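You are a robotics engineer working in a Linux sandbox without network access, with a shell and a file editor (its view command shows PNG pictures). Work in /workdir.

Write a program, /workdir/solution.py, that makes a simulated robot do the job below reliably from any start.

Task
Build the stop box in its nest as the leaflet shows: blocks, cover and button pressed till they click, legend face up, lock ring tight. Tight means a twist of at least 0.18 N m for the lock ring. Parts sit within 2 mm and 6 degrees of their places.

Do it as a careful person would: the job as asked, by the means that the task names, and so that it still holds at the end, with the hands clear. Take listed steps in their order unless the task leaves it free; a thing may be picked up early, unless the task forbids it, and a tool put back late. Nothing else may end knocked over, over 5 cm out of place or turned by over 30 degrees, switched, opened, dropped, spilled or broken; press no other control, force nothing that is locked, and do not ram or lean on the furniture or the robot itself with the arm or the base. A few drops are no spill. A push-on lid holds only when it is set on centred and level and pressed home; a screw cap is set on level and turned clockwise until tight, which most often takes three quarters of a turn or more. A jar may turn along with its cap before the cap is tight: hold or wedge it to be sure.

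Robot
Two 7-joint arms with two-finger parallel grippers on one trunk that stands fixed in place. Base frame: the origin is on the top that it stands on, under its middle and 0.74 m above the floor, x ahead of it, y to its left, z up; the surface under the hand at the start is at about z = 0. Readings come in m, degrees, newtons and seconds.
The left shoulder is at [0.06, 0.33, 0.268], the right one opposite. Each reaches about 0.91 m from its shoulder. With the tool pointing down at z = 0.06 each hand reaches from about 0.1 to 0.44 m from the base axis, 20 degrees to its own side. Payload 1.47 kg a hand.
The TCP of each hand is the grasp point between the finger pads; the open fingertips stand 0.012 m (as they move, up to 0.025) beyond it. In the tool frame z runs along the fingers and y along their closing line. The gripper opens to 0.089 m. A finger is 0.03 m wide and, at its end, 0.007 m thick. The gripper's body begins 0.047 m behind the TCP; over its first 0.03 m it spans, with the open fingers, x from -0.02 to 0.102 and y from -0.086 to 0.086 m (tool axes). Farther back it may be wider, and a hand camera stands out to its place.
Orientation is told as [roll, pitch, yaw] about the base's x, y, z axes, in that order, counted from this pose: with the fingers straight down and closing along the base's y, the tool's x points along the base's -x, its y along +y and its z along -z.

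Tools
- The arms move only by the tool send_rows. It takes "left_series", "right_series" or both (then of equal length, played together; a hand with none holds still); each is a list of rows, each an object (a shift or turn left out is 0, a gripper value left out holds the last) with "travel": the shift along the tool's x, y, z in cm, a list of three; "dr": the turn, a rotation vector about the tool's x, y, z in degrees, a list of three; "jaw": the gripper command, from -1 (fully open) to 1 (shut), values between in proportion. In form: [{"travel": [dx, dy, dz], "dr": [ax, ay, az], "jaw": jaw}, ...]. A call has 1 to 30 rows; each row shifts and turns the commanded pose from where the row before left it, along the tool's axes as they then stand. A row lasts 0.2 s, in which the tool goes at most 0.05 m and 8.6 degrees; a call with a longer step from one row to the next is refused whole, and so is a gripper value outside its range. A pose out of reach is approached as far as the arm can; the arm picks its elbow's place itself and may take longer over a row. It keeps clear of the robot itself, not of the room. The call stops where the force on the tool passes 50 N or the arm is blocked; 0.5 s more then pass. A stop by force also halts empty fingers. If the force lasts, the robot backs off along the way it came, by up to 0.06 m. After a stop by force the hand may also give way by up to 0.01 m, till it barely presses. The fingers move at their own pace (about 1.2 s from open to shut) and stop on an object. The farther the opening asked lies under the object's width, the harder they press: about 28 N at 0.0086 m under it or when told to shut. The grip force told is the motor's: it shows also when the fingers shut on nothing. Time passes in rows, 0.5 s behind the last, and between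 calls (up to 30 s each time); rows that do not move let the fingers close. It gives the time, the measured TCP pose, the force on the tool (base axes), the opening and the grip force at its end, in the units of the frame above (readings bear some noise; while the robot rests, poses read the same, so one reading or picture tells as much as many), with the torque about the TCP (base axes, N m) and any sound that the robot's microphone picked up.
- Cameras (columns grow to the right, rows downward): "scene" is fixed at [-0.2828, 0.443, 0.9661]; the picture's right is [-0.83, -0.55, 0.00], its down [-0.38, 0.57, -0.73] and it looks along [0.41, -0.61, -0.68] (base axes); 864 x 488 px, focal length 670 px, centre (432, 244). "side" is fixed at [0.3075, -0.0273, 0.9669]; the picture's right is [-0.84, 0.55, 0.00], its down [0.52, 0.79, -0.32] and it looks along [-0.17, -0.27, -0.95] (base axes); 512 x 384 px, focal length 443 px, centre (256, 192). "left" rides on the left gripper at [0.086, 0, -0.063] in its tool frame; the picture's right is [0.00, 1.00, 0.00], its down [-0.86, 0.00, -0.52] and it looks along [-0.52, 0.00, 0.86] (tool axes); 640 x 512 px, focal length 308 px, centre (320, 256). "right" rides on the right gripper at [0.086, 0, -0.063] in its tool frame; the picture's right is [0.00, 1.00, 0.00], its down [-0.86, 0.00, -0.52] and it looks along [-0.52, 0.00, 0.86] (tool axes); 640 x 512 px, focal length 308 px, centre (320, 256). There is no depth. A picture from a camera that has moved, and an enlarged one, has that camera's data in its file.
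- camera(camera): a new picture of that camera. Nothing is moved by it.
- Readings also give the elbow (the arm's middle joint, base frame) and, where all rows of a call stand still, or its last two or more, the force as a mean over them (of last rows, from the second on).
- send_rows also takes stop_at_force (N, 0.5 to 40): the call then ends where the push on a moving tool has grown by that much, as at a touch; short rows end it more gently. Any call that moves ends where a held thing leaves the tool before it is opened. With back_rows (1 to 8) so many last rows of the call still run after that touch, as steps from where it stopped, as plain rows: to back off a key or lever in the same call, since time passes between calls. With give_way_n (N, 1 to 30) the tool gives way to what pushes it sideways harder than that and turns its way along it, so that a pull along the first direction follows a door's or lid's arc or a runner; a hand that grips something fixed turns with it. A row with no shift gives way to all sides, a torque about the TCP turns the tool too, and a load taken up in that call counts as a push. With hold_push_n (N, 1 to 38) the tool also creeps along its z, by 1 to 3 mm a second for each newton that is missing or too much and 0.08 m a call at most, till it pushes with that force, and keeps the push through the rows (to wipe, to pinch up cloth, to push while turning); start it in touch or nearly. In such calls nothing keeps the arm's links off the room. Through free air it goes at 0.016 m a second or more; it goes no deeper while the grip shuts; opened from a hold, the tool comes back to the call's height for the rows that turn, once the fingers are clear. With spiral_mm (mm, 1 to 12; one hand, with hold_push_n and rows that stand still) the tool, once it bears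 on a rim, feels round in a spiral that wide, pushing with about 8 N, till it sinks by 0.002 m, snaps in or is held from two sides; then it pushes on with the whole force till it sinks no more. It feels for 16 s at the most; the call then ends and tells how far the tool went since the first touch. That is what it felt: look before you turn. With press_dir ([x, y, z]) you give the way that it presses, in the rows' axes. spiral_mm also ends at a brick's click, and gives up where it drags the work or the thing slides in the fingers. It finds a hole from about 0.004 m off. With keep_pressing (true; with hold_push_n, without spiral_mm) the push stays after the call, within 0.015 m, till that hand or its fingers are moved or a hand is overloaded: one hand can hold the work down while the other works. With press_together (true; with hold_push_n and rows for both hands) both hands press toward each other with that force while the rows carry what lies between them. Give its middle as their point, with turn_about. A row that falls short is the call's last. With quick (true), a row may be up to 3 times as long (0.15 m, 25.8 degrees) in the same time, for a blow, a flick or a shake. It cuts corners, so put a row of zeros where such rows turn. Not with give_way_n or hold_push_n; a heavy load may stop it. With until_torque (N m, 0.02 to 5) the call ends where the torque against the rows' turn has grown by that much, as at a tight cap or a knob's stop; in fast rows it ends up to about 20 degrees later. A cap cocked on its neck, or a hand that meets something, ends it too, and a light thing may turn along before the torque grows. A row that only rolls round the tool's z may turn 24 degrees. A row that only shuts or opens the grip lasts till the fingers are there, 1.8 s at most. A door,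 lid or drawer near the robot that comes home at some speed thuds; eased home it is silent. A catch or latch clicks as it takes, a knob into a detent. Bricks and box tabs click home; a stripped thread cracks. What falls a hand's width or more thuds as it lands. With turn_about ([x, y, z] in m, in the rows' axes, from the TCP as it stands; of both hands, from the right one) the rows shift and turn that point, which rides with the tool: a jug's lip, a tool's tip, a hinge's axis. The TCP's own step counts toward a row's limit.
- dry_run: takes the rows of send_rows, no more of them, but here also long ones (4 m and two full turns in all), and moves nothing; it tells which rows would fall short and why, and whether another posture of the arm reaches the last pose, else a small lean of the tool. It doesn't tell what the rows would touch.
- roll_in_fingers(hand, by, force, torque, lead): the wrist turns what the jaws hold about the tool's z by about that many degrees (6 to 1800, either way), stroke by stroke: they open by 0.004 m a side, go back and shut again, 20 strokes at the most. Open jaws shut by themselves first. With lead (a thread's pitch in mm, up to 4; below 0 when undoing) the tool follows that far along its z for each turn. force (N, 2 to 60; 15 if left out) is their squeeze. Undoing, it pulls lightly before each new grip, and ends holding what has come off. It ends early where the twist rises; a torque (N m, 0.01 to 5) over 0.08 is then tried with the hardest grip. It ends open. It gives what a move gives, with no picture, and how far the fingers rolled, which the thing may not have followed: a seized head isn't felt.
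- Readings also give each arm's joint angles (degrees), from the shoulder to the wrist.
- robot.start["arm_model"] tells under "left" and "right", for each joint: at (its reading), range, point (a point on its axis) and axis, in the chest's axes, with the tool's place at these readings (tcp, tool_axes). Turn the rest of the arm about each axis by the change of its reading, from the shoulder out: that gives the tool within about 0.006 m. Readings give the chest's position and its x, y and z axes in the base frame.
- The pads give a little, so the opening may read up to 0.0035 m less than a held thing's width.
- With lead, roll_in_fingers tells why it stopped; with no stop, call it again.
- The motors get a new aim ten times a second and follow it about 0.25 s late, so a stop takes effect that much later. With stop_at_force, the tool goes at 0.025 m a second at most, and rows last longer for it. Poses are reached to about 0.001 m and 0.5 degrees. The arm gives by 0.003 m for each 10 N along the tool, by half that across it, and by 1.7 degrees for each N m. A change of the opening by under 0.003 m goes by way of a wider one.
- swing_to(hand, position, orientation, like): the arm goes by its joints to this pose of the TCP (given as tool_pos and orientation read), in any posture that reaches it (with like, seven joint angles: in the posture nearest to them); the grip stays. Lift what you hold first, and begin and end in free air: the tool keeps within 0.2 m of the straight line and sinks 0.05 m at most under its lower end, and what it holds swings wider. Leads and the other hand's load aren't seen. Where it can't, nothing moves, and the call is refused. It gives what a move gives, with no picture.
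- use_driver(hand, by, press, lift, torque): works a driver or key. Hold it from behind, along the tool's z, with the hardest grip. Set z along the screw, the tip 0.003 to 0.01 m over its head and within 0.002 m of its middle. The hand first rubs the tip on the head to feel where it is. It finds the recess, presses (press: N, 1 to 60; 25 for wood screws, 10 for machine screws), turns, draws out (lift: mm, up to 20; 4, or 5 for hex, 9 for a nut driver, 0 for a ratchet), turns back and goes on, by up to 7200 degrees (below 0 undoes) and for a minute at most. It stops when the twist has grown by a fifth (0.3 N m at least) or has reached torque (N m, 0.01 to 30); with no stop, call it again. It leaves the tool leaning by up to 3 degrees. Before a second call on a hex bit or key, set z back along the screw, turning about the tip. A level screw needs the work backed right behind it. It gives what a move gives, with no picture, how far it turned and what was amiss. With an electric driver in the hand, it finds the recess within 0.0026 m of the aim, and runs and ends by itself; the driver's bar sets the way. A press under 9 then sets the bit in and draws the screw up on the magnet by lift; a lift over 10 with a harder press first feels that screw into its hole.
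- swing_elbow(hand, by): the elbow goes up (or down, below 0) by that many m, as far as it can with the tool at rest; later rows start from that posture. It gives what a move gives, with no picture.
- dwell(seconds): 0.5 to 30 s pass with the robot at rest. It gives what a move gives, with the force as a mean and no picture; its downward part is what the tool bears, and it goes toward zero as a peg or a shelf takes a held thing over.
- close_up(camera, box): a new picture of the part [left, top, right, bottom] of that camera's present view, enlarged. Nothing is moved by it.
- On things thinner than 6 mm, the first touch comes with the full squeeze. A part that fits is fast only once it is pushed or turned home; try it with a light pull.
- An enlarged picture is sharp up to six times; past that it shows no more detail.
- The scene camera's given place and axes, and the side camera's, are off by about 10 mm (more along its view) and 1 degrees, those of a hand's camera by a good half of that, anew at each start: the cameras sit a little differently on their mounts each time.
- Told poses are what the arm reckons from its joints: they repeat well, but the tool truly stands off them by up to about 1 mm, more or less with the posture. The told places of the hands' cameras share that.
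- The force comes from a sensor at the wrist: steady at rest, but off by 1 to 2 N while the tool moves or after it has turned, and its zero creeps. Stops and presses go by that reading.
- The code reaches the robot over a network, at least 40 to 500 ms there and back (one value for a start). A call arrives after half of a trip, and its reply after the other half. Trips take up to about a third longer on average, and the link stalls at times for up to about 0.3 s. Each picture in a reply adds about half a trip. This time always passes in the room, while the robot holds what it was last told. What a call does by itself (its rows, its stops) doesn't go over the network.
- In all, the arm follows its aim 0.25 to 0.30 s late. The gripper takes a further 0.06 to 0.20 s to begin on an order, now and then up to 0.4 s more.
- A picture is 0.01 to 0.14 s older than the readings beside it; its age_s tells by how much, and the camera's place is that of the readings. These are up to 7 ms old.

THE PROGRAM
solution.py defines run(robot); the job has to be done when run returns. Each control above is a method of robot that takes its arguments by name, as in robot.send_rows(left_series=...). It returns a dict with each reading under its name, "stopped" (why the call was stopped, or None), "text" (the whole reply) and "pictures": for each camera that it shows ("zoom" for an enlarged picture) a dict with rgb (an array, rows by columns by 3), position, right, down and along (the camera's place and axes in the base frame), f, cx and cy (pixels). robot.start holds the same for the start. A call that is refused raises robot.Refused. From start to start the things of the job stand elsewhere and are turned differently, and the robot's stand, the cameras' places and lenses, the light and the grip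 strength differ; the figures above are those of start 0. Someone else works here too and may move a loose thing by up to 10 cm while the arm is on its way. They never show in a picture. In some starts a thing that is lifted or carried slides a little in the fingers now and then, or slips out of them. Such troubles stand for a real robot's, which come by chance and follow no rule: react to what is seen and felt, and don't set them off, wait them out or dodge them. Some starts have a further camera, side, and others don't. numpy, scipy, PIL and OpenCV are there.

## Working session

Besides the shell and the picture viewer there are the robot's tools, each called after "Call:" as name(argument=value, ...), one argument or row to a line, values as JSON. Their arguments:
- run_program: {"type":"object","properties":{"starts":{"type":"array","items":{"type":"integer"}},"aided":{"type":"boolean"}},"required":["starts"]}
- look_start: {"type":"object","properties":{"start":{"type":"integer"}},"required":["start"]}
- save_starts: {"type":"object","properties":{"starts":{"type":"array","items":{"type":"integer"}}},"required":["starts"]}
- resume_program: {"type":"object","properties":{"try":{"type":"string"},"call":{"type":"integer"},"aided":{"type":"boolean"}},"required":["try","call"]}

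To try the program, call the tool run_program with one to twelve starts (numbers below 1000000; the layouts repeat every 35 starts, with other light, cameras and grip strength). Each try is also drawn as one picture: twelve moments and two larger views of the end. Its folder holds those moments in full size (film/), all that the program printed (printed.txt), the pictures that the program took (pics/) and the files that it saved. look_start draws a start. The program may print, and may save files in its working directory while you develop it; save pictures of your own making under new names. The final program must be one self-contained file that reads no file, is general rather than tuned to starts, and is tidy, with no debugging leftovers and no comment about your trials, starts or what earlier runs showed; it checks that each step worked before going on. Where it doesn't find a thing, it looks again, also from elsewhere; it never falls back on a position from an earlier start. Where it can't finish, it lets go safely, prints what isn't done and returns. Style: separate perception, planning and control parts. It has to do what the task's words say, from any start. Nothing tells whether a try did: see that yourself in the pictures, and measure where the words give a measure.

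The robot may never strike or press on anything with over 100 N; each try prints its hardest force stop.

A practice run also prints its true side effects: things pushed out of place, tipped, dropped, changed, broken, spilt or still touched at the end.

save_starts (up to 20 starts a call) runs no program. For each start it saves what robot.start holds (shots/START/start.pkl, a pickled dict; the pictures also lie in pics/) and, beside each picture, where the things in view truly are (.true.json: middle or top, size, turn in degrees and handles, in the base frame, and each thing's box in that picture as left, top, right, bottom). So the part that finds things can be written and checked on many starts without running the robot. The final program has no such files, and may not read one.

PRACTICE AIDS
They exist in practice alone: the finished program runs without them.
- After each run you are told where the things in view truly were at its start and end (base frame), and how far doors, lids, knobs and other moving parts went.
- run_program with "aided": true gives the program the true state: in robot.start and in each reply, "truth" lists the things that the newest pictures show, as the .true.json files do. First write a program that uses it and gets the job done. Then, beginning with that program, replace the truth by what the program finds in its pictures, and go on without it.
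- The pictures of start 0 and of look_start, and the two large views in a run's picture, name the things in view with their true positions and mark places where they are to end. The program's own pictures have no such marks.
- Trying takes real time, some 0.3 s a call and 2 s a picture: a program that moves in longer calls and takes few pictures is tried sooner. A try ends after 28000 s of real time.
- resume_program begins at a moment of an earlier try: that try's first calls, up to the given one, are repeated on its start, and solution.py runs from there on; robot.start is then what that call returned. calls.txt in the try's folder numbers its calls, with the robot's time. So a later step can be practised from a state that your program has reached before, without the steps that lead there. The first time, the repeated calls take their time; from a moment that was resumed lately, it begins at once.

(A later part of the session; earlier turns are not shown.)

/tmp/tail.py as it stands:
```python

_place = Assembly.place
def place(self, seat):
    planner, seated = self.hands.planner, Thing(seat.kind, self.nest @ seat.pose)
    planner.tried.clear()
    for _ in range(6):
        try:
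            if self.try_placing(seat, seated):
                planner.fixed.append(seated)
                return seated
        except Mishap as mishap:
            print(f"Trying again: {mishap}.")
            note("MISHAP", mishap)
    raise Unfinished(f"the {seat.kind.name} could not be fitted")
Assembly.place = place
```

```bash
cd /workdir && ls && wc -l src/*.py && cat dev/build.sh && cat src/37_locate.py
```

```text
__pycache__
dev
pics
runs
shots
solution.py
src
start0
tmp
   125 src/00_head.py
   153 src/10_shapes.py
   224 src/20_view.py
   138 src/25_kinds.py
    99 src/30_find.py
    53 src/35_room.py
   175 src/36_measure.py
   221 src/37_locate.py
    81 src/40_chain.py
   342 src/45_plan.py
   153 src/50_arm.py
   358 src/60_hands.py
   318 src/70_job.py
  2440 total
#!/bin/bash
# build.sh [final | tail.py]
cd /workdir
if [ "$1" = final ]; then cat src/[0-9]*.py | grep -v '  #D$' > solution.py; else cat src/[0-9]*.py dev/log.py $1 > solution.py; fi
python3 -m py_compile solution.py
# ======================================================================================
# Perception: parts that have fallen or been moved, and may lie any way up
# ======================================================================================

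def evidence(view, kind, known):
    """The pixels of a kind's colour: those of no known thing, the others, and how the rest speaks against it."""
    coloured, (covered, taken) = view.colours == kind.colours[0], np.zeros((2, *view.colours.shape), bool)
    for thing in known:
        if view.inside(view.project(thing.middle), -200):
            shape = grown(view.silhouette(thing.kind.solid, thing.pose), 2.5 * view.scale(thing.middle))
            covered |= shape
            if thing.kind.colours[:1] == kind.colours[:1]:
                taken |= shape
    own = coloured & ~taken
    if GREY in kind.colours:
        own |= (view.colours == GREY) & ~covered & grown(ndimage.binary_opening(own), 5 * view.focal / view.pose[2, 3])
    unsure = covered | np.isin(view.colours, (*kind.colours, SHADE, DARK))
    return own, coloured & taken, np.where(own | coloured | (view.colours == HIDDEN), 0, np.where(unsure, 0.4, 1))


def strays(views, kind, known):
    """Points at which two or more views show a patch of a kind's colour, each with how plainly they do."""
    masks, radius = [evidence(view, kind, known)[0] for view in views], kind.solid.radius
    fills = [ndimage.uniform_filter(mask * np.float32(1), int(1.5 * radius * view.focal / view.pose[2, 3]))
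             for view, mask in zip(views, masks)]
    for view, mask in zip(views, masks):
        _, _, boxes, middles = cv2.connectedComponentsWithStats(closed(mask, 2).view(np.uint8))
        for (_, _, width, height, area), pixel in zip(boxes[1:], middles[1:]):
            points = np.array([view.on_level(pixel, level) for level in range(3, 110, 4)])
            across = 2 * radius * view.scale(points[0])
            if 0.25 < max(width, height) / across < 2 and area > max(0.025 * across ** 2, 15):
                agreed = sum((sample(fill, other.project(points)[None])[0] * other.inside(other.project(points))
                              for other, fill in zip(views, fills) if other is not view), np.zeros(len(points)))
                if agreed.max() > 0.06:
                    yield agreed.max() * min(area / across ** 2, 0.25), points[agreed.argmax()]


class Cutout:
    """A small copy of the evidence that a view gives round a point."""
    RADIUS, SIZE = 22, 80

    def __init__(self, view, kind, point, known):
        self.view, self.kind = view, kind
        self.zoom = self.RADIUS / (view.scale(point) * kind.solid.radius)
        self.corner = view.project(point) * self.zoom - self.SIZE / 2
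        window = np.c_[self.zoom * np.eye(2), -self.corner]
        self.own, self.taken, self.against = (
            cv2.warpAffine(ndimage.uniform_filter(layer.astype(np.float32), 3), window, (self.SIZE, self.SIZE))
            for layer in evidence(view, kind, known))
        grid, middle = np.mgrid[:self.SIZE, :self.SIZE][::-1].T.swapaxes(0, 1), np.full(2, self.SIZE / 2)
        for _ in range(6):
            near = self.own * (np.linalg.norm(grid - middle, axis=2) < 1.2 * self.RADIUS)
            middle = (np.tensordot(near, grid) + middle) / (near.sum() + 1)
        self.own, self.middle = near, (middle + self.corner) / self.zoom

    def overlap(self, pose):
        shape = self.view.silhouette(self.kind.solid, pose, self.corner, self.own.shape, self.zoom)
        taken = self.taken[shape].sum()
        return (self.own[shape].sum() + 0.45 * taken) / (self.own.sum() + taken + self.against[shape].sum() + 20)


def crossing(cutouts, near):
    """The point nearest to the lines of sight through the middles of the patches."""
    weights, target = 0.01 * np.eye(3), 0.01 * np.asarray(near)
    for cutout in cutouts:
        eye = cutout.view.pose[:3, 3]
        ray = cutout.view.on_level(cutout.middle, 0) - eye
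        across = np.eye(3) - np.outer(ray, ray) / (ray @ ray)
        weights, target = weights + across, target + across @ eye
    return np.linalg.solve(weights, target)


def attitudes(kind):
    """Turns that bring a shape into every attitude, about 16 degrees apart."""
    for index in range(80 if kind.period else 160):
        leant = turn(z=137.5 * index) @ turn(y=np.degrees(np.arccos(1 - (index + 0.5) / 80)))
        yield from (leant @ turn(z=spin) for spin in range(0, kind.period or 1, 15))


def outline_poses(views, kind, point, known):
    """The few poses whose silhouettes agree best with the views, and a function that rates a pose by that."""
    for _ in range(2):
        cutouts = [Cutout(view, kind, point, known) for view in views]
        point = crossing(cutouts, point)
    centre = shift(*kind.solid.cloud[len(kind.solid.corners):].mean(0))

    def rate(pose):
        return np.mean([cutout.overlap(pose) for cutout in cutouts])

    def climb(pose):
        best = rate(pose)
        for step in (3, 1.5, 0.7):
            for move in np.tile(np.vstack([np.eye(6), -np.eye(6)]) * step * (1, 1, 1, 3, 3, 3), (3, 1)):
                nearby = pose @ centre @ motion(move) @ inverse(centre)
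                score = rate(nearby)
                best, pose = (score, nearby) if score > best else (best, pose)
        return pose

    starts, poses = [], [shift(*point) @ turned @ inverse(centre) for turned in attitudes(kind)]
    for pose in sorted(poses, key=rate, reverse=True):
        if len(starts) < 8 and not any(kind.turn_between(pose, other) < 25 for other in starts):
            starts.append(pose)
    return sorted(map(climb, starts), key=rate, reverse=True)[:3], rate


def fit_in_views(views, kind, pose, screens, free):
    """Fits a thing to the edges of several views, free in all directions or only on the table."""
    middle = moved(pose, kind.solid.middle)
    frame = pose @ shift(*kind.solid.middle) if free else shift(*middle)
    spread = (2, 2, 2, 6, 6, 6 if kind.period else FIXED) if free else table_spread(kind, pose)

    def place(values):
        return frame @ motion(values) @ inverse(frame) @ pose

    sights = [Sight(view, kind.solid, lambda values, back=inverse(view.pose): back @ place(values), kind.channels,
                    screens, slack=0.3) for view in views]
    values, shares = fit_edges(sights, spread, (2.5, 2, 1.5, 1, 0.7))
    return np.mean(shares), place(values)


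def laid_flat(kind, pose):
    """The nearest pose that lies on the table with one of its axes straight up."""
    axis = pose[:3, np.abs(pose[2, :3]).argmax()]
    righting = np.eye(4)
    righting[:3, :3] = Rotation.align_vectors([UP], [axis * np.sign(axis[2])])[0].as_matrix()
    middle = moved(pose, kind.solid.middle)
    pose = shift(*middle) @ righting @ shift(*-middle) @ pose
    return stood(pose) if lean(pose) < 1 else shift(z=-moved(pose, kind.solid.corners)[:, 2].min()) @ pose


def resting_poses(views, kind, point):
    """For each side that a part may lie on, the pose on the table near a point that suits the edges best."""
    for side in (np.eye(4), turn(x=90), turn(y=90), turn(y=-90)):
        yield snap_to_edges(views, kind, laid_flat(kind, shift(*point) @ side @ shift(*-kind.solid.middle)), 10)


def perches(seat):
    """Poses of a part that has dropped onto its seat, or hangs level or askew on what stands there."""
    askew = [turn(x=x, y=y) for x, y in ((18, 0), (-18, 0), (0, 18), (0, -18))]
    return [seat, shift(z=7) @ seat, shift(z=14) @ seat] + [shift(z=10) @ seat @ turned for turned in askew]


def darkness(view, width):
    """How much each pixel looks like part of a dark mark that many pixels wide; with no width, like black plastic."""
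    if not width:
        return np.select([view.colours == colour for colour in (DARK, GREY, SHADE)], [1, 0.7, 0.4]).astype(np.float32)
    depth = ndimage.black_tophat(np.log(view.smooth.max(2) + 8), int(1.5 * width) + 3)
    return np.minimum(ndimage.maximum_filter(depth, 4) / 0.4, 1)


def marks_seen(views, kind, poses):
    """For each pose, how dark the views are where its marks would show; 0 if they would be hidden."""
    points, normals, width = kind.marks
    totals = np.zeros(len(poses))
    for view in views:
        dark = darkness(view, width * view.scale(poses[0][:3, 3]))
        for index, pose in enumerate(poses):
            eye = moved(inverse(pose), view.pose[:3, 3])
            sight = (eye - points) / np.linalg.norm(eye - points, axis=1, keepdims=True)
            seen = ((sight * normals).sum(1) > 0.2) & ~kind.solid.crossed(points, eye)[0]
            totals[index] += np.mean(seen * (sample(dark, view.project(moved(pose, points))[None])[0] - 0.4))
    return totals / len(views)


def read_marks(views, kind, pose):
    """How plainly the views show a part's marks, and its pose with any lettering turned as they show it."""
    turned = [pose @ turn(z=angle) for angle in range(360 if kind.lettered else 1)]
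    seen = marks_seen(views, kind, turned)
    best = ndimage.gaussian_filter1d(seen, 3, mode="wrap").argmax()
    note("   marks %.2f lean %.0f" % (seen.max(), lean(pose)))  #D
    return seen.max(), turned[best]


def hangs_free(thing, known):
    """Whether a thing would touch neither the table nor a known thing."""
    gaps = cKDTree(np.vstack([other.cloud for other in known])).query(thing.cloud)[0]
    return min(thing.cloud[:, 2].min(), gaps.min()) > 6


def locate(views, kind, point, known, guesses):
    """How well several close views show a part at about a point, from 0 to 2, and that part.

    guesses are poses that it may have; a part without marks is taken to be the same way up as in the first.
    """
    if len(views) < 2:
        return 0, None
    point = max(strays(views, kind, known), default=(0, point),
                key=lambda stray: stray[0] / (20 + apart(stray[1], point)))[1]
    poses, rate = outline_poses(views, kind, point, known)
    hiding = [(thing.kind.solid, thing.pose) for thing in known]

    def fitted(pose, free=True):
        share, pose = fit_in_views(views, kind, pose, hiding, free)
        sunk = max(-1.5 - moved(pose, kind.solid.corners)[:, 2].min(), 0)
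        twin = any(other.kind is kind and other.contains(moved(pose, kind.solid.middle)) for other in known)
        note("   option share %.2f iou %.2f sunk %.1f lean %.0f" % (share, rate(pose), sunk, lean(pose)))  #D
        return share + rate(pose) - 0.05 * sunk - twin, pose

    def with_marks(score, pose):
        if not kind.marks:
            return pose[:3, 2] @ guesses[0][:3, 2], pose
        seen, pose = read_marks(views, kind, pose)
        return score + 1.2 * seen, pose

    def best_fit(starts, free):
        """The best fit from some starts, and its pose turned the way up that the marks tell."""
        best = max((fitted(pose, free) for pose in starts), key=SCORE)
        best = max(best, fitted(best[1], free), key=SCORE)
        flipped = fitted(best[1] @ kind.flip if free else laid_flat(kind, best[1] @ kind.flip), free)
        return max(best[0], flipped[0]), max(with_marks(*best), with_marks(*flipped), key=SCORE)[1]

    starts = [*(pose @ roll for pose in poses for roll in kind.rolls), *guesses]
    resting = list(resting_poses(views, kind, moved(poses[0], kind.solid.middle)))
    score, pose = best_fit(starts + resting, free=True)
    flat_score, flat = best_fit([laid_flat(kind, start) for start in (pose, *starts[::3], *resting)], free=False)
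    note("locate", kind.name, "%.2f flat %.2f" % (score, flat_score), moved(pose, kind.solid.middle), "lean %.1f %.1f" % (lean(pose), lean(flat)))  #D
    if flat_score > score - (0.3 if kind.turn_between(flat, pose) < 20 else 0.05):
        return max(score, flat_score), Thing(kind, flat, exact=lean(flat) > 1)
    thing = Thing(kind, pose, exact=True)
    return score - 0.3 * hangs_free(thing, known), thing
```

```bash
cd /workdir && cat src/60_hands.py
```

```text
# ======================================================================================
# Control: finding, taking and carrying parts
# ======================================================================================

class Unfinished(Exception):
    """The job cannot go on."""


class Mishap(Exception):
    """A step went wrong in a way that allows another try."""


class Hands:
    """Both arms, what is known of the table, and the part that is being carried."""

    def __init__(self, robot):
        readings = dict(robot.start)
        self.arms = {side: Arm(robot, side, readings) for side in ("right", "left")}
        self.planner = Planner({side: arm.chain for side, arm in self.arms.items()})
        self.arm, self.load = self.arms["right"], None
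        self.astray = []  # parts that have to be sought, each where it was last seen

    def start(self):
        for arm in self.arms.values():
            arm.follow(at_height(arm.aim, max(380, arm.aim[2, 3])), step=40)
        self.arm = self.arms["left"]
        self.use("right")

    def use(self, side):
        """Parks the arm at work if the other one is to take over."""
        parking = PARKING[self.arm.side]
        if self.arm.side != side and distance(self.arm.aim, parking) > 5 and not self.travel(parking):
            raise Unfinished(f"the {self.arm.side} arm did not get out of the way")
        self.arm = self.arms[side]

    def move(self, *poses, **options):
        there = self.arm.follow(*poses, **options)
        self.check_load()
        return there

    def rise(self, by):
        self.move(shift(z=by) @ self.arm.aim, step=15)

    def travel(self, goal, gap=None):
        """Goes to a pose by a low route, or else by a higher one; tells whether it got there."""
        if not self.arm.can_reach(goal):
            note("NO REACH", vec(goal))  #D
            return False
        return any(self.swing_over(goal, gap, heights) for heights in (ROUTE_HEIGHTS, ROUTE_HEIGHTS[2:]))

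    def swing_over(self, goal, gap, heights):
        """Rises, swings over and comes down to a pose; tells whether it got there."""
        arm = self.arm
        boxes = hand_boxes(max(arm.gap, gap or 0), load=self.load)
        above, postures = self.planner.route(arm.side, arm.aim, arm.joints, goal, boxes, heights)
        if distance(arm.aim, above) > 3:
            if not self.move(above) and distance(arm.pose, above) > 25:
                return False
            if arm.elbow_lean > 30:  # the route was planned for an elbow on top
                postures = self.planner.route(arm.side, arm.aim, arm.joints, goal, boxes, [arm.aim[2, 3]])[1]
        if not postures:
            note("NO ROUTE", vec(arm.aim), vec(goal))  #D
            return False
        if gap is not None and abs(arm.gap - gap) > 2:
            arm.set_gap(gap)
        for posture in postures:
            there = arm.swing(posture)
            self.check_load()
            if not there:
                return False
        return distance(arm.aim, goal) < 0.1 or arm.can_follow(goal) and self.move(goal)

    def check_load(self):
        """Notices a part that has slipped out of the fingers."""
        arm, load = self.arm, self.load
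        if load and arm.gap < load.width - 4:
            arm.set_gap(0)
            if arm.gap < 2:
                self.astray.append(self.release(load.width + 4))
                note("SLIPPED", load.kind.name)  #D
                raise Mishap(f"the {load.kind.name} slipped out of the fingers")
            load.width, load.upright = arm.gap, False

    def release(self, gap):
        """Opens the fingers and returns the part as they held it."""
        thing = Thing(self.load.kind, self.arm.pose @ self.load.held)
        self.arm.set_gap(gap)
        self.load = None
        return thing

    def views_from(self, stations, around=None, radius=0.0):
        self.use("right")
        return [self.arm.look(around, radius) for station in stations if self.travel(station, FULL_GAP)]

    def survey(self, kinds):
        """Finds the nest and the parts and maps the room; returns the pose of the nest."""
        camera, planner = self.arm.camera, self.planner
        views = self.views_from(STATIONS) or [self.arm.look()]
        camera.learn_colours(views)
        nest = self.find_nest(views)
        if nest is None:
            views += self.views_from(MORE_STATIONS)
            nest = self.find_nest(views)
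        if nest is None:
            raise Unfinished("the nest was not found")
        planner.fixed = [Thing(KINDS["nest"], nest)]
        planner.loose = find_things(views, kinds, planner.fixed)
        if len(planner.loose) < len(kinds):
            views += self.views_from(MORE_STATIONS)
            planner.loose = find_things(views, kinds, planner.fixed)
        missing = Counter(kinds) - Counter(thing.kind for thing in planner.loose)
        self.astray = [Thing(kind, nest) for kind in missing.elements()]
        for thing in planner.loose:
            if thing.pose[2, 3] > 10:
                thing.pose = thing.pose @ turn(z=heading(nest))
                planner.fixed.append(Thing(KINDS["stand"], at_height(thing.pose, 0)))
        planner.room = Room(views, planner.fixed + planner.loose)
        log_things(self)  #D
        return nest

    def find_nest(self, views):
        """Looks closely at what seems to be the nest, which also tells how the camera sits on the hand."""
        arm = self.arm
        self.planner.room = Room(views, [])
        for _, nest in sorted(candidates(views, KINDS["nest"]), key=SCORE, reverse=True):
            arm.camera.mount, pose, near = CAMERA_MOUNT, nest.pose, []
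            side = arm.chain.bearing(pose) + wrap(heading(pose) - arm.chain.bearing(pose), 90)
            for height, radius, sides in ((200, 85, (side - 90, side + 90)), (62, 70, (side + 90, side - 90))):
                stations = [hand_at(*pose[:2, 3], height, side) for side in sides]
                near += self.views_from(stations, moved(pose, (0, 0, 15)), radius)
                pose, share = calibrate(arm.camera, pose, near, views) if len(near) > 1 else (pose, 0)
                note("calibrate", share, vec(pose), getattr(arm.camera, "debug", None))  #D
                if share < 0.5:
                    break
                self.planner.room = Room(views, [Thing(nest.kind, pose)])
            else:
                arm.camera.calibrated = True
                return pose
        return None

    def find(self, seated):
        """The next loose part of the kind that is to be seated; one that has gone astray comes first."""
        for lost in [thing for thing in self.astray if thing.kind is seated.kind]:
            self.planner.loose.insert(0, self.search(lost, seated))
            self.astray.remove(lost)
            log_things(self)  #D
        return next(thing for thing in self.planner.loose if thing.kind is seated.kind)

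    def lose(self, thing):
        self.planner.loose.remove(thing)
        self.astray.append(thing)

    def search(self, lost, seated):
        """Finds a part again. It may lie any way up, and may have dropped onto its seat."""
        planner, kind, finds = self.planner, lost.kind, []
        known = planner.fixed + planner.loose
        last_seen = seated.middle if apart(lost.middle, seated.middle) < 40 else np.r_[lost.middle[:2], 15]

        def look_at(point):
            note("LEAD", kind.name, point)  #D
            close = self.views_from(planner.viewpoints(point, 90, 3), point, kind.solid.radius + 40)
            guesses = [lost.pose, *(perches(seated.pose) if apart(point, seated.middle) < 40 else ())]
            return locate(close, kind, point, known, guesses)

        for lead in self.leads(kind, last_seen, known):
            score, thing = look_at(lead)
            if 0.9 < score < 1.6 and apart(thing.middle, lead) > 20:
                score, thing = look_at(thing.middle)
            finds.append((score, thing))
            if score > 1.25 or score > 1.1 and np.linalg.norm(thing.middle - seated.middle) < 9:
                break
        score, thing = max(finds, key=SCORE)
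        if score < 1.1:
            raise Unfinished(f"the {kind.name} was not found")
        planner.room.forget(thing)
        log_truth(self, kind, thing.pose)  #D
        return thing

    def leads(self, kind, last_seen, known):
        """Points worth a close look: where a part was last seen, then what more and more stations show."""
        room, views, tried = self.planner.room, [], [last_seen]
        yield last_seen
        stations = sorted(STATIONS + MORE_STATIONS, key=lambda station: apart(station[:3, 3], last_seen))
        for station in self.planner.viewpoints(last_seen, 200, 2) + stations:
            views += self.views_from([station])
            for _, point in sorted(strays(views, kind, known), reverse=True,
                                   key=lambda stray: stray[0] / (100 + apart(stray[1], last_seen))):
                free = room.height_at(point) == 0 or station is stations[-1] and not room.buries(point)
                on_table = point[2] < 45 and free
                on_box = self.planner.from_box(point) < 70
                if (on_table or on_box) and in_work_area(point) and all(apart(point, other) > 20 for other in tried):
                    tried.append(point)
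                    yield point

    def inspect(self, thing):
        """Measures a part from above, and tells whether it lies about where it was."""
        arm = self.arm
        if thing.exact:
            return True
        view = arm.look(thing.middle, thing.kind.solid.radius + 22)
        if arm.camera.calibrated:
            pose = measure_on_table(view, thing)
        else:
            arm.camera.learn_colours([arm.look()])
            score, pose = settle([view], thing.kind, thing.pose)
            pose = thing.pose if score > LEAST_MATCH and distance(pose, thing.pose) < 15 else None
        if pose is not None:
            thing.pose = pose
            log_truth(self, thing.kind, pose)  #D
        return pose is not None

    def reaches(self, grasp):
        """Whether its arm can come down to a grasp once the other arm is out of the way."""
        self.use(grasp.side)
        way = [grasp.tool, grasp.hover]
        if distance(self.arm.aim, grasp.hover) > 15:
            way.append(at_height(grasp.hover, ROUTE_HEIGHTS[0]))
        return all(map(self.arm.can_reach, way))

    def approach(self, thing, goal):
        """Brings a hand over a part and returns the grasp that suits it as seen from there."""
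        grasp = None
        for _ in range(16):
            earlier = grasp
            grasp = next(filter(self.reaches, islice(self.planner.grasps(thing, goal, earlier), 160)), None)
            if grasp is None:
                if earlier is None:
                    break
                continue
            if earlier and grasp.resembles(earlier):
                return grasp
            note("GRASP", thing.kind.name, grasp.side, vec(thing.pose), "lean %.0f" % lean(thing.pose), "tool", vec(grasp.tool), "tilt %.0f" % (180 - lean(grasp.tool)), grasp.width, grasp.opening, grasp.final, "cost %.0f" % grasp.cost)  #D
            if not (self.travel(grasp.hover, grasp.opening) and self.arm.can_follow(grasp.above(10), grasp.tool)):
                self.planner.tried.append(grasp)
                grasp = None
            elif not self.inspect(thing):
                self.lose(thing)
                raise Mishap(f"the {thing.kind.name} is no longer where it was")
        raise Unfinished(f"the {thing.kind.name} is out of reach")

    def reach_round(self, thing, grasp):
        """Lowers the open fingers round a part; round a thin one on the table, they feel for the table."""
        arm = self.arm
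        if thing.kind.thin and lowest_of_hand(grasp.tool, grasp.width) < 1:
            arm.follow(grasp.hover, gap=grasp.width + 6)
            if arm.follow(grasp.above(5), step=5, stop_at_force=5):
                arm.follow(grasp.above(-4), step=1, stop_at_force=2)
        else:
            arm.follow(grasp.hover, gap=grasp.opening)
            arm.follow(grasp.above(10), grasp.tool, step=5, stop_at_force=5)
        return distance(arm.pose, grasp.tool) < 2.5

    def lifts_box(self, weight):
        """Whether the box hangs on the hand, which would otherwise bear that weight; twice felt, 2 mm apart."""
        arm, planner = self.arm, self.planner
        limit = weight + 0.3 + 0.45 * sum(thing.kind.weight for thing in planner.fixed)
        if planner.from_box(arm.pose[:3, 3]) > 70 or arm.weigh() < limit:
            return False
        note("HEAVY", -arm.reading("contact_force")[2] - weight, limit - weight)  #D
        self.rise(2)
        return arm.weigh() > limit

    def comes_free(self, lifted, weight):
        """Lifts a gripped part a little, and sets it back if something holds it."""
        arm, start = self.arm, self.arm.aim
        stages = (0.4, 1) if self.planner.from_box(start[:3, 3]) < 40 else (1,)
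        if all(arm.follow(blend(start, lifted, stage), step=2.5, stop_at_force=6) and not self.lifts_box(weight)
               for stage in stages):
            return True
        note("NOT FREE")  #D
        if not arm.follow(start, step=1, stop_at_force=6):
            arm.follow(start, step=1, stop_at_force=12)
        return False

    def draw_clear(self, thing):
        """Slides a part that lies flat in the box away from the walls, so that the fingers fit beside it."""
        touch, way = self.planner.drag(thing)
        note("DRAG", way, vec(touch.tool))  #D
        if np.hypot(*way) > 3.5 and sum(map(touch.resembles, self.planner.tried)) < 3:
            self.planner.tried.append(touch)
            self.use(touch.side)
            if self.travel(touch.hover, 0):
                self.arm.follow(touch.above(6), step=5, stop_at_force=3)
                self.arm.follow(touch.above(-3), step=1, stop_at_force=2)
                self.arm.follow(shift(*way) @ self.arm.aim, step=1, hold_push_n=3)
                self.rise(HOVER)
                self.lose(thing)
                raise Mishap(f"the {thing.kind.name} had to be drawn away from the wall of the box")

    def pick_up(self, thing, goal=None):
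        """Takes a part and lifts it; tells whether it is held in such a way that it can be fitted."""
        if self.planner.in_box(thing, below=36):
            self.draw_clear(thing)
        grasp = self.approach(thing, goal)
        arm, in_box = self.arm, self.planner.in_box(thing, below=60)
        weight = arm.weigh() + thing.kind.weight
        if self.reach_round(thing, grasp) or in_box:  # there the backs of the fingers may stop on the rim
            short = max(arm.aim[2, 3] - grasp.tool[2, 3], 0)
            arm.set_gap(grasp.width - 10)
            load = Load(thing, grasp, arm.pose, arm.gap)
            if abs(arm.gap - grasp.width) < 3.2 and self.comes_free(grasp.above(short + 5), weight):
                self.planner.loose.remove(thing)
                self.load = load
                if not grasp.final:
                    self.planner.tried.append(grasp)
                self.move(grasp.above(short + 10), grasp.hover, step=15)
                return grasp.final
            arm.set_gap(arm.gap + 4 if in_box else grasp.opening)
        arm.follow(grasp.hover, step=15)
        self.planner.tried.append(grasp)
        self.lose(thing)
        raise Mishap(f"the fingers did not get hold of the {thing.kind.name}")

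    def touch_down(self, tool):
        """Lowers the carried part till it touches; tells whether it did so at about that pose of the tool."""
        start = self.arm.aim
        self.move(shift(z=8) @ tool, step=5, stop_at_force=4)
        self.move(shift(z=-8) @ tool, step=2, stop_at_force=3)
        if self.arm.pose[2, 3] < tool[2, 3] + (8 if self.load.upright else 25):
            return True
        note("NO TOUCH DOWN", self.arm.pose[2, 3] - tool[2, 3])  #D
        self.move(start, step=15)
        return False

    def put_aside(self):
        """Sets the carried part down on the open table, or else where it was taken from."""
        arm, load = self.arm, self.load
        for tool in self.planner.places(arm.side, load, arm.aim):
            if self.travel(shift(z=45) @ tool) and arm.can_follow(tool) and self.touch_down(tool):
                thing = self.release(load.grasp.opening)
                note("PUT ASIDE", vec(thing.pose), "lean %.0f" % lean(thing.pose), load.upright)  #D
                if load.upright and lean(thing.pose) < 4 and abs(thing.pose[2, 3]) < 4:
                    self.planner.loose.insert(0, Thing(load.kind, stood(thing.pose)))
                else:
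                    self.astray.append(thing)
                self.rise(HOVER)
                return
        raise Unfinished(f"there is no place to set the {load.kind.name} down")

    def take_for_flipped(self, thing):
        """Moves a part to the open table. It looks the same either way up, and counts as upside down from now on."""
        self.planner.loose.insert(0, thing)
        self.pick_up(thing)
        self.put_aside()
        for other in self.planner.loose + self.astray:
            if other.kind is thing.kind:
                other.pose, other.exact = other.pose @ thing.kind.flip, True

    def withdraw(self):
        """Leaves the hands empty and clear of everything."""
        try:
            if self.load:
                self.put_aside()
        except (Unfinished, Mishap) as trouble:
            print(f"While letting go: {trouble}.")
        self.arm.follow(at_height(self.arm.aim, max(260, self.arm.aim[2, 3])))
```

```bash
cd /workdir && cat src/00_head.py src/20_view.py
```

```text
"""Builds the emergency stop box in its nest.

Lengths are in mm and angles in degrees; only the class Arm speaks the robot's units.
A pose is a 4 x 4 matrix, in the base frame unless its name says otherwise.
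"""
import heapq
import re
from collections import Counter
from dataclasses import dataclass
from functools import cached_property, partial
from itertools import combinations, islice, product
from operator import itemgetter

import cv2
import numpy as np
from scipy import ndimage
from scipy.optimize import linear_sum_assignment
from scipy.spatial import ConvexHull, cKDTree
from scipy.spatial.transform import Rotation

SCORE = itemgetter(0)  # of a pair that begins with its score


# ======================================================================================
# Geometry
# ======================================================================================

def shift(x=0.0, y=0.0, z=0.0):
    pose = np.eye(4)
    pose[:3, 3] = x, y, z
    return pose


def turn(x=0.0, y=0.0, z=0.0):
    """The turn given by a rotation vector."""
    pose = np.eye(4)
    pose[:3, :3] = cv2.Rodrigues(np.radians([x, y, z]))[0]
    return pose


def motion(vector):
    """A shift followed by a turn, from six numbers."""
    return shift(*vector[:3]) @ turn(*vector[3:6])


def inverse(pose):
    back = np.eye(4)
    back[:3, :3] = pose[:3, :3].T
    back[:3, 3] = -pose[:3, :3].T @ pose[:3, 3]
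    return back


def moved(pose, points):
    return np.asarray(points, float) @ pose[:3, :3].T + pose[:3, 3]


def turn_between(first, second):
    """The rotation vector from one pose to another, in the axes of the first."""
    return Rotation.from_matrix(first[:3, :3].T @ second[:3, :3]).as_rotvec(degrees=True)


def angle_between(first, second):
    return np.linalg.norm(turn_between(first, second))


def distance(first, second):
    return np.linalg.norm(first[:3, 3] - second[:3, 3])


def apart(first, second):
    """The distance of two points as seen from above."""
    return np.hypot(first[0] - second[0], first[1] - second[1])


def blend(first, second, share):
    between = first @ turn(*turn_between(first, second) * share)
    between[:3, 3] += (second[:3, 3] - first[:3, 3]) * share
    return between


def heading(pose):
    return np.degrees(np.arctan2(pose[1, 0], pose[0, 0]))


def lean(pose):
    """How far a pose's z axis is from straight up."""
    return np.degrees(np.arccos(np.clip(pose[2, 2], -1, 1)))


def wrap(angle, period=360):
    return (angle + period / 2) % period - period / 2


def cuboid(xs, ys, zs, chamfer=0.0):
    """The corners of a box, given by its two limits along each axis."""
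    corners = np.array([(x, y, z) for x in xs for y in ys for z in zs], float)
    if not chamfer:
        return corners
    inward = np.sign(corners.mean(0) - corners) * chamfer
    return np.vstack([corners + inward * (1 - axis) for axis in np.eye(3)])


def lathe(*profile, sides=48):
    """The corners of a body round the z axis, from (radius, height) pairs."""
    angles = np.linspace(0, 2 * np.pi, sides, endpoint=False)
    return np.array([(r * np.cos(a), r * np.sin(a), z) for r, z in profile for a in angles])


def at_height(pose, height):
    return shift(z=height - pose[2, 3]) @ pose


def stood(pose):
    """The nearest pose that stands upright on the table."""
    return shift(*pose[:2, 3]) @ turn(z=heading(pose))


POINT_DOWN = turn(y=180)


def hand_at(x, y, z, side, tilt=0.0):
    """The tool pointing down with its camera toward side; a tilt leans the wrist the camera's way."""
    return shift(x, y, z) @ turn(z=side) @ turn(y=tilt) @ turn(z=180) @ POINT_DOWN


# ======================================================================================
# Perception: pictures, and fitting shapes to their edges
# ======================================================================================

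BRIGHTNESS = np.full((1, 3), 0.577, np.float32)
HUE = np.array([(1, -1, 0), (0.5, 0.5, -1), (0.12, 0.12, 0.12)], np.float32)


TABLE, RED, GREEN, YELLOW, GREY, WHITE, SHADE, OTHER, HIDDEN, DARK = range(10)


def tints(picture):
    """How bright each pixel is, how pale (against green) and how warm, as logarithms."""
    red, green, blue = np.moveaxis(np.log(picture + 8), -1, 0)
    return green, red + blue - 2 * green, red - blue


def commonest(first, second):
    counts, firsts, seconds = np.histogram2d(first, second, 120, ((-0.8, 0.4), (-0.6, 0.6)))
    row, column = np.unravel_index(ndimage.gaussian_filter(counts, 2).argmax(), counts.shape)
    return firsts[row:row + 2].mean(), seconds[column:column + 2].mean()


class Camera:
    """What has been learnt of a hand's camera: how it sits on the hand, and how it shows colours."""

    def __init__(self):
        self.mount = CAMERA_MOUNT
        self.calibrated = False
        self.table_tint = self.contrast = None

    def learn_colours(self, views):
        """Notes the tint of the green table, and how far that is from the tint of white things."""
        bright, pale, warm = tints(np.vstack([view.smooth[::2, ::2].reshape(-1, 3) for view in views]))
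        brightest = bright + pale / 2 > np.percentile(bright + pale / 2, 93)
        white = commonest(pale[brightest], warm[brightest])
        greenish = (pale < white[0] - 0.09) & (np.abs(warm - white[1]) < 0.15)
        self.table_tint = commonest(pale[greenish], warm[greenish])
        self.contrast = np.clip(white[0] - self.table_tint[0], 0.12, 0.3)

    def colour_classes(self, picture, shadow_width):
        """Names each pixel's colour, relative to the table around it: that undoes wide shadows."""
        bright, pale, warm = tints(picture)
        pale, warm = (pale - self.table_tint[0]) / self.contrast, (warm - self.table_tint[1]) / self.contrast
        likely = (np.abs(pale + 0.45) < 0.95) & (np.abs(warm) < 0.55)
        bright = bright - (np.median(bright[likely]) if likely.any() else bright.mean())
        weight = ndimage.uniform_filter(likely + 0.005, shadow_width)
        bright, pale, warm = (layer - ndimage.uniform_filter(layer * likely, shadow_width) / weight
                              for layer in (bright, pale, warm))
        grey = (np.abs(pale - 1.4) < 0.85) & (np.abs(warm - 0.3) < 1)
        table = (np.abs(pale) < 0.9) & (np.abs(warm) < 0.7)
        tests = {RED: (pale > 1.6) & (warm > 1.6), GREEN: (pale < -0.8) & (np.abs(warm) < -0.6 * pale),
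                 YELLOW: (pale < 1.2) & (warm > np.clip(1.15 - 2 * bright, 0.8, 2.2)),
                 WHITE: grey & (bright > 0.2), DARK: grey & (bright < -0.15) & (warm < 0.33), GREY: grey,
                 SHADE: table & (bright < -0.27), TABLE: table}
        return np.select(list(tests.values()), list(tests), OTHER).astype(np.uint8)


class View:
    """A picture from a hand's camera, with the pose of the tool and the gap of the fingers."""

    def __init__(self, picture, tool, gap, camera):
        self.rgb = np.asarray(picture["rgb"])
        self.smooth = cv2.GaussianBlur(self.rgb.astype(np.float32), (0, 0), 1.0)
        self.size = np.array(self.rgb.shape[1::-1])
        self.focal = picture["f"]
        self.centre = np.array([picture["cx"], picture["cy"]]) - 0.5
        self.tool, self.gap, self.camera = tool, gap, camera
        self.fingers = fingers(gap)

    @property
    def pose(self):
        return self.tool @ self.camera.mount

    def pixels(self, in_camera):
        return self.centre + self.focal * in_camera[..., :2] / np.maximum(in_camera[..., 2:], 1.0)

    def project(self, points):
        return self.pixels(moved(inverse(self.pose), points))

    def on_level(self, pixels, height):
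        """Where the lines of sight through pixels meet a level plane."""
        flat = (np.asarray(pixels, float) - self.centre) / self.focal
        rays = np.concatenate([flat, np.ones_like(flat[..., :1])], -1) @ self.pose[:3, :3].T
        return self.pose[:3, 3] + rays * (height - self.pose[2, 3]) / np.minimum(rays[..., 2:], -1e-6)

    def scale(self, point):
        """Pixels to a millimetre at a point."""
        return self.focal / max(moved(inverse(self.pose), point)[2], 1.0)

    def inside(self, pixels, margin=3):
        return ((pixels >= margin) & (pixels < self.size - margin)).all(-1)

    @cached_property
    def colours(self):
        colours = self.camera.colour_classes(self.smooth, int(60 * self.focal / self.pose[2, 3]))
        colours[grown(self.silhouette(self.fingers, self.tool), 12)] = HIDDEN
        return colours

    def silhouette(self, solid, pose, corner=(0, 0), size=None, zoom=1.0):
        """The pixels that a solid covers, in the whole picture or in a window of it."""
        place = inverse(self.pose) @ pose

        def filled(*pieces):
            mask = np.zeros((self.size if size is None else size)[::-1], np.uint8)
            for piece in pieces:
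                pixels = np.round((self.pixels(moved(place, piece)) * zoom - corner) * 16).astype(np.int32)
                cv2.fillConvexPoly(mask, cv2.convexHull(pixels), 1, cv2.LINE_8, 4)
            return mask > 0

        mask = filled(*solid.pieces)
        return mask & ~(filled(solid.bore[0]) & filled(solid.bore[1])) if solid.bore else mask

    def edges(self, solid, pose, screens=()):
        """The edges of a solid that this view shows. Screens are (solid, pose) pairs that hide what is well behind."""
        eye = self.pose[:3, 3]
        points, along, outward, outline = solid.edges(moved(inverse(pose), eye))
        world = moved(pose, points)
        pixels = self.project(world)
        seen = self.inside(pixels)
        for screen, place, give in [(self.fingers, self.tool, 0), *((*screen, 0.02) for screen in screens)]:
            back = inverse(place)
            seen &= ~screen.crossed(moved(back, world + give * (eye - world)), moved(back, eye))[0]
        step = self.project(moved(pose, points + 0.1 * along)) - pixels
        normals = step[:, ::-1] * (1, -1) / (np.linalg.norm(step, axis=1, keepdims=True) + 1e-9)
        away = self.project(moved(pose, points + 0.1 * outward)) - pixels
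        normals *= np.where((normals * away).sum(1) < 0, -1, 1)[:, None]
        return Edges(points[seen], pixels[seen], normals[seen], outline[seen], seen.mean() if len(seen) else 0)


@dataclass
class Edges:
    points: np.ndarray
    pixels: np.ndarray
    normals: np.ndarray
    outline: np.ndarray
    share_seen: float


def grown(mask, pixels):
    return cv2.distanceTransform((~mask).view(np.uint8), cv2.DIST_L2, 3) <= pixels


def closed(mask, pixels):
    return ~grown(~grown(mask, pixels), pixels)


def sample(image, pixels):
    flat = pixels.reshape(len(pixels), -1, 2).astype(np.float32)
    values = cv2.remap(image, flat[..., 0], flat[..., 1], cv2.INTER_LINEAR, borderMode=cv2.BORDER_REPLICATE)
    return values.reshape(pixels.shape[:-1] + image.shape[2:])


def edge_strengths(view, edges, offsets, channels):
    """The change of colour across each edge, at these offsets along its normal."""
    steps = np.r_[offsets[0] - 1, offsets[0] - 0.5, offsets, offsets[-1] + 0.5, offsets[-1] + 1]
    across = edges.normals[:, None, None] * steps[:, None, None]
    beside = edges.normals[:, None, None, ::-1] * (1, -1) * np.array([-2.0, 0, 2])[:, None]
    profile = sample(view.smooth, edges.pixels[:, None, None] + across + beside).mean(2) @ channels.T
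    return np.linalg.norm(profile[:, 4:] - profile[:, :-4], axis=2)


def find_edges(view, edges, reach, channels):
    """The offset of the clearest edge within reach pixels of each expected one, and whether there is one."""
    offsets = np.arange(-np.ceil(reach) - 1, np.ceil(reach) + 1.1, 0.5)
    strength = edge_strengths(view, edges, offsets, channels)
    peak = (strength[:, 1:-1] >= strength[:, :-2]) & (strength[:, 1:-1] >= strength[:, 2:])
    best = (peak * strength[:, 1:-1] * np.exp(-(offsets[1:-1] / (reach + 1)) ** 2)).argmax(1)
    rows = np.arange(len(best))
    before, top, after = (strength[rows, best + i] for i in range(3))
    fraction = np.clip(0.5 * (before - after) / (before - 2 * top + after - 1e-9), -0.5, 0.5)
    return offsets[best + 1] + 0.5 * fraction, peak[rows, best] & (top > 4)


@dataclass
class Sight:
    """A solid in a view; place gives its pose in the camera's frame from the unknowns of a fit."""
    view: View
    solid: Solid
    place: object
    channels: np.ndarray
    screens: tuple = ()
    slack: float = 0.12


def fit_edges(sights, spread, reaches, start=None):
    """Finds the unknowns that lay the solids' edges on those of the pictures.

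    spread is how far each unknown is expected from zero, reaches how far (mm) edges are sought in each
    round. Returns the unknowns and, for each sight, the share of its edges that were met.
    """
    spread = np.asarray(spread, float)
    unknowns = np.zeros(len(spread)) if start is None else np.array(start, float)

    def measure(sight, reach):
        pose = sight.view.pose @ sight.place(unknowns)
        edges = sight.view.edges(sight.solid, pose, sight.screens)
        if len(edges.points) < 8:
            return None
        scale = sight.view.scale(moved(pose, sight.solid.middle))
        offsets, found = find_edges(sight.view, edges, reach * scale, sight.channels)
        return sight, edges, offsets, found, scale

    for reach in reaches:
        slopes, misses = [np.zeros((0, len(spread)))], [np.zeros(0)]
        for sight, edges, offsets, found, scale in filter(None, (measure(sight, reach) for sight in sights)):
            tolerance = max(reach * scale / 3, sight.slack * scale, 0.5)
            nudged = [sight.view.pixels(moved(sight.place(unknowns + nudge), edges.points)) - edges.pixels
                      for nudge in 0.01 * np.eye(len(spread))]
            slopes.append((nudged * edges.normals).sum(2).T[found] / 0.01 / tolerance)
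            misses.append(offsets[found] / tolerance)
        slopes, misses, step = np.vstack(slopes), np.concatenate(misses), np.zeros(len(spread))
        for _ in range(15):
            weighted = slopes.T * 0.25 / (1 + (misses - slopes @ step) ** 2)
            step = np.linalg.solve(weighted @ slopes + np.diag(spread ** -2.0),
                                   weighted @ misses - unknowns / spread ** 2)
        unknowns = unknowns + step
    shares = []
    for sight in sights:
        target = measure(sight, 0.6)
        shares.append(np.mean(target[3] & (np.abs(target[2]) < 0.35 * target[4] + 0.5)) if target else 0.0)
    return unknowns, shares
```

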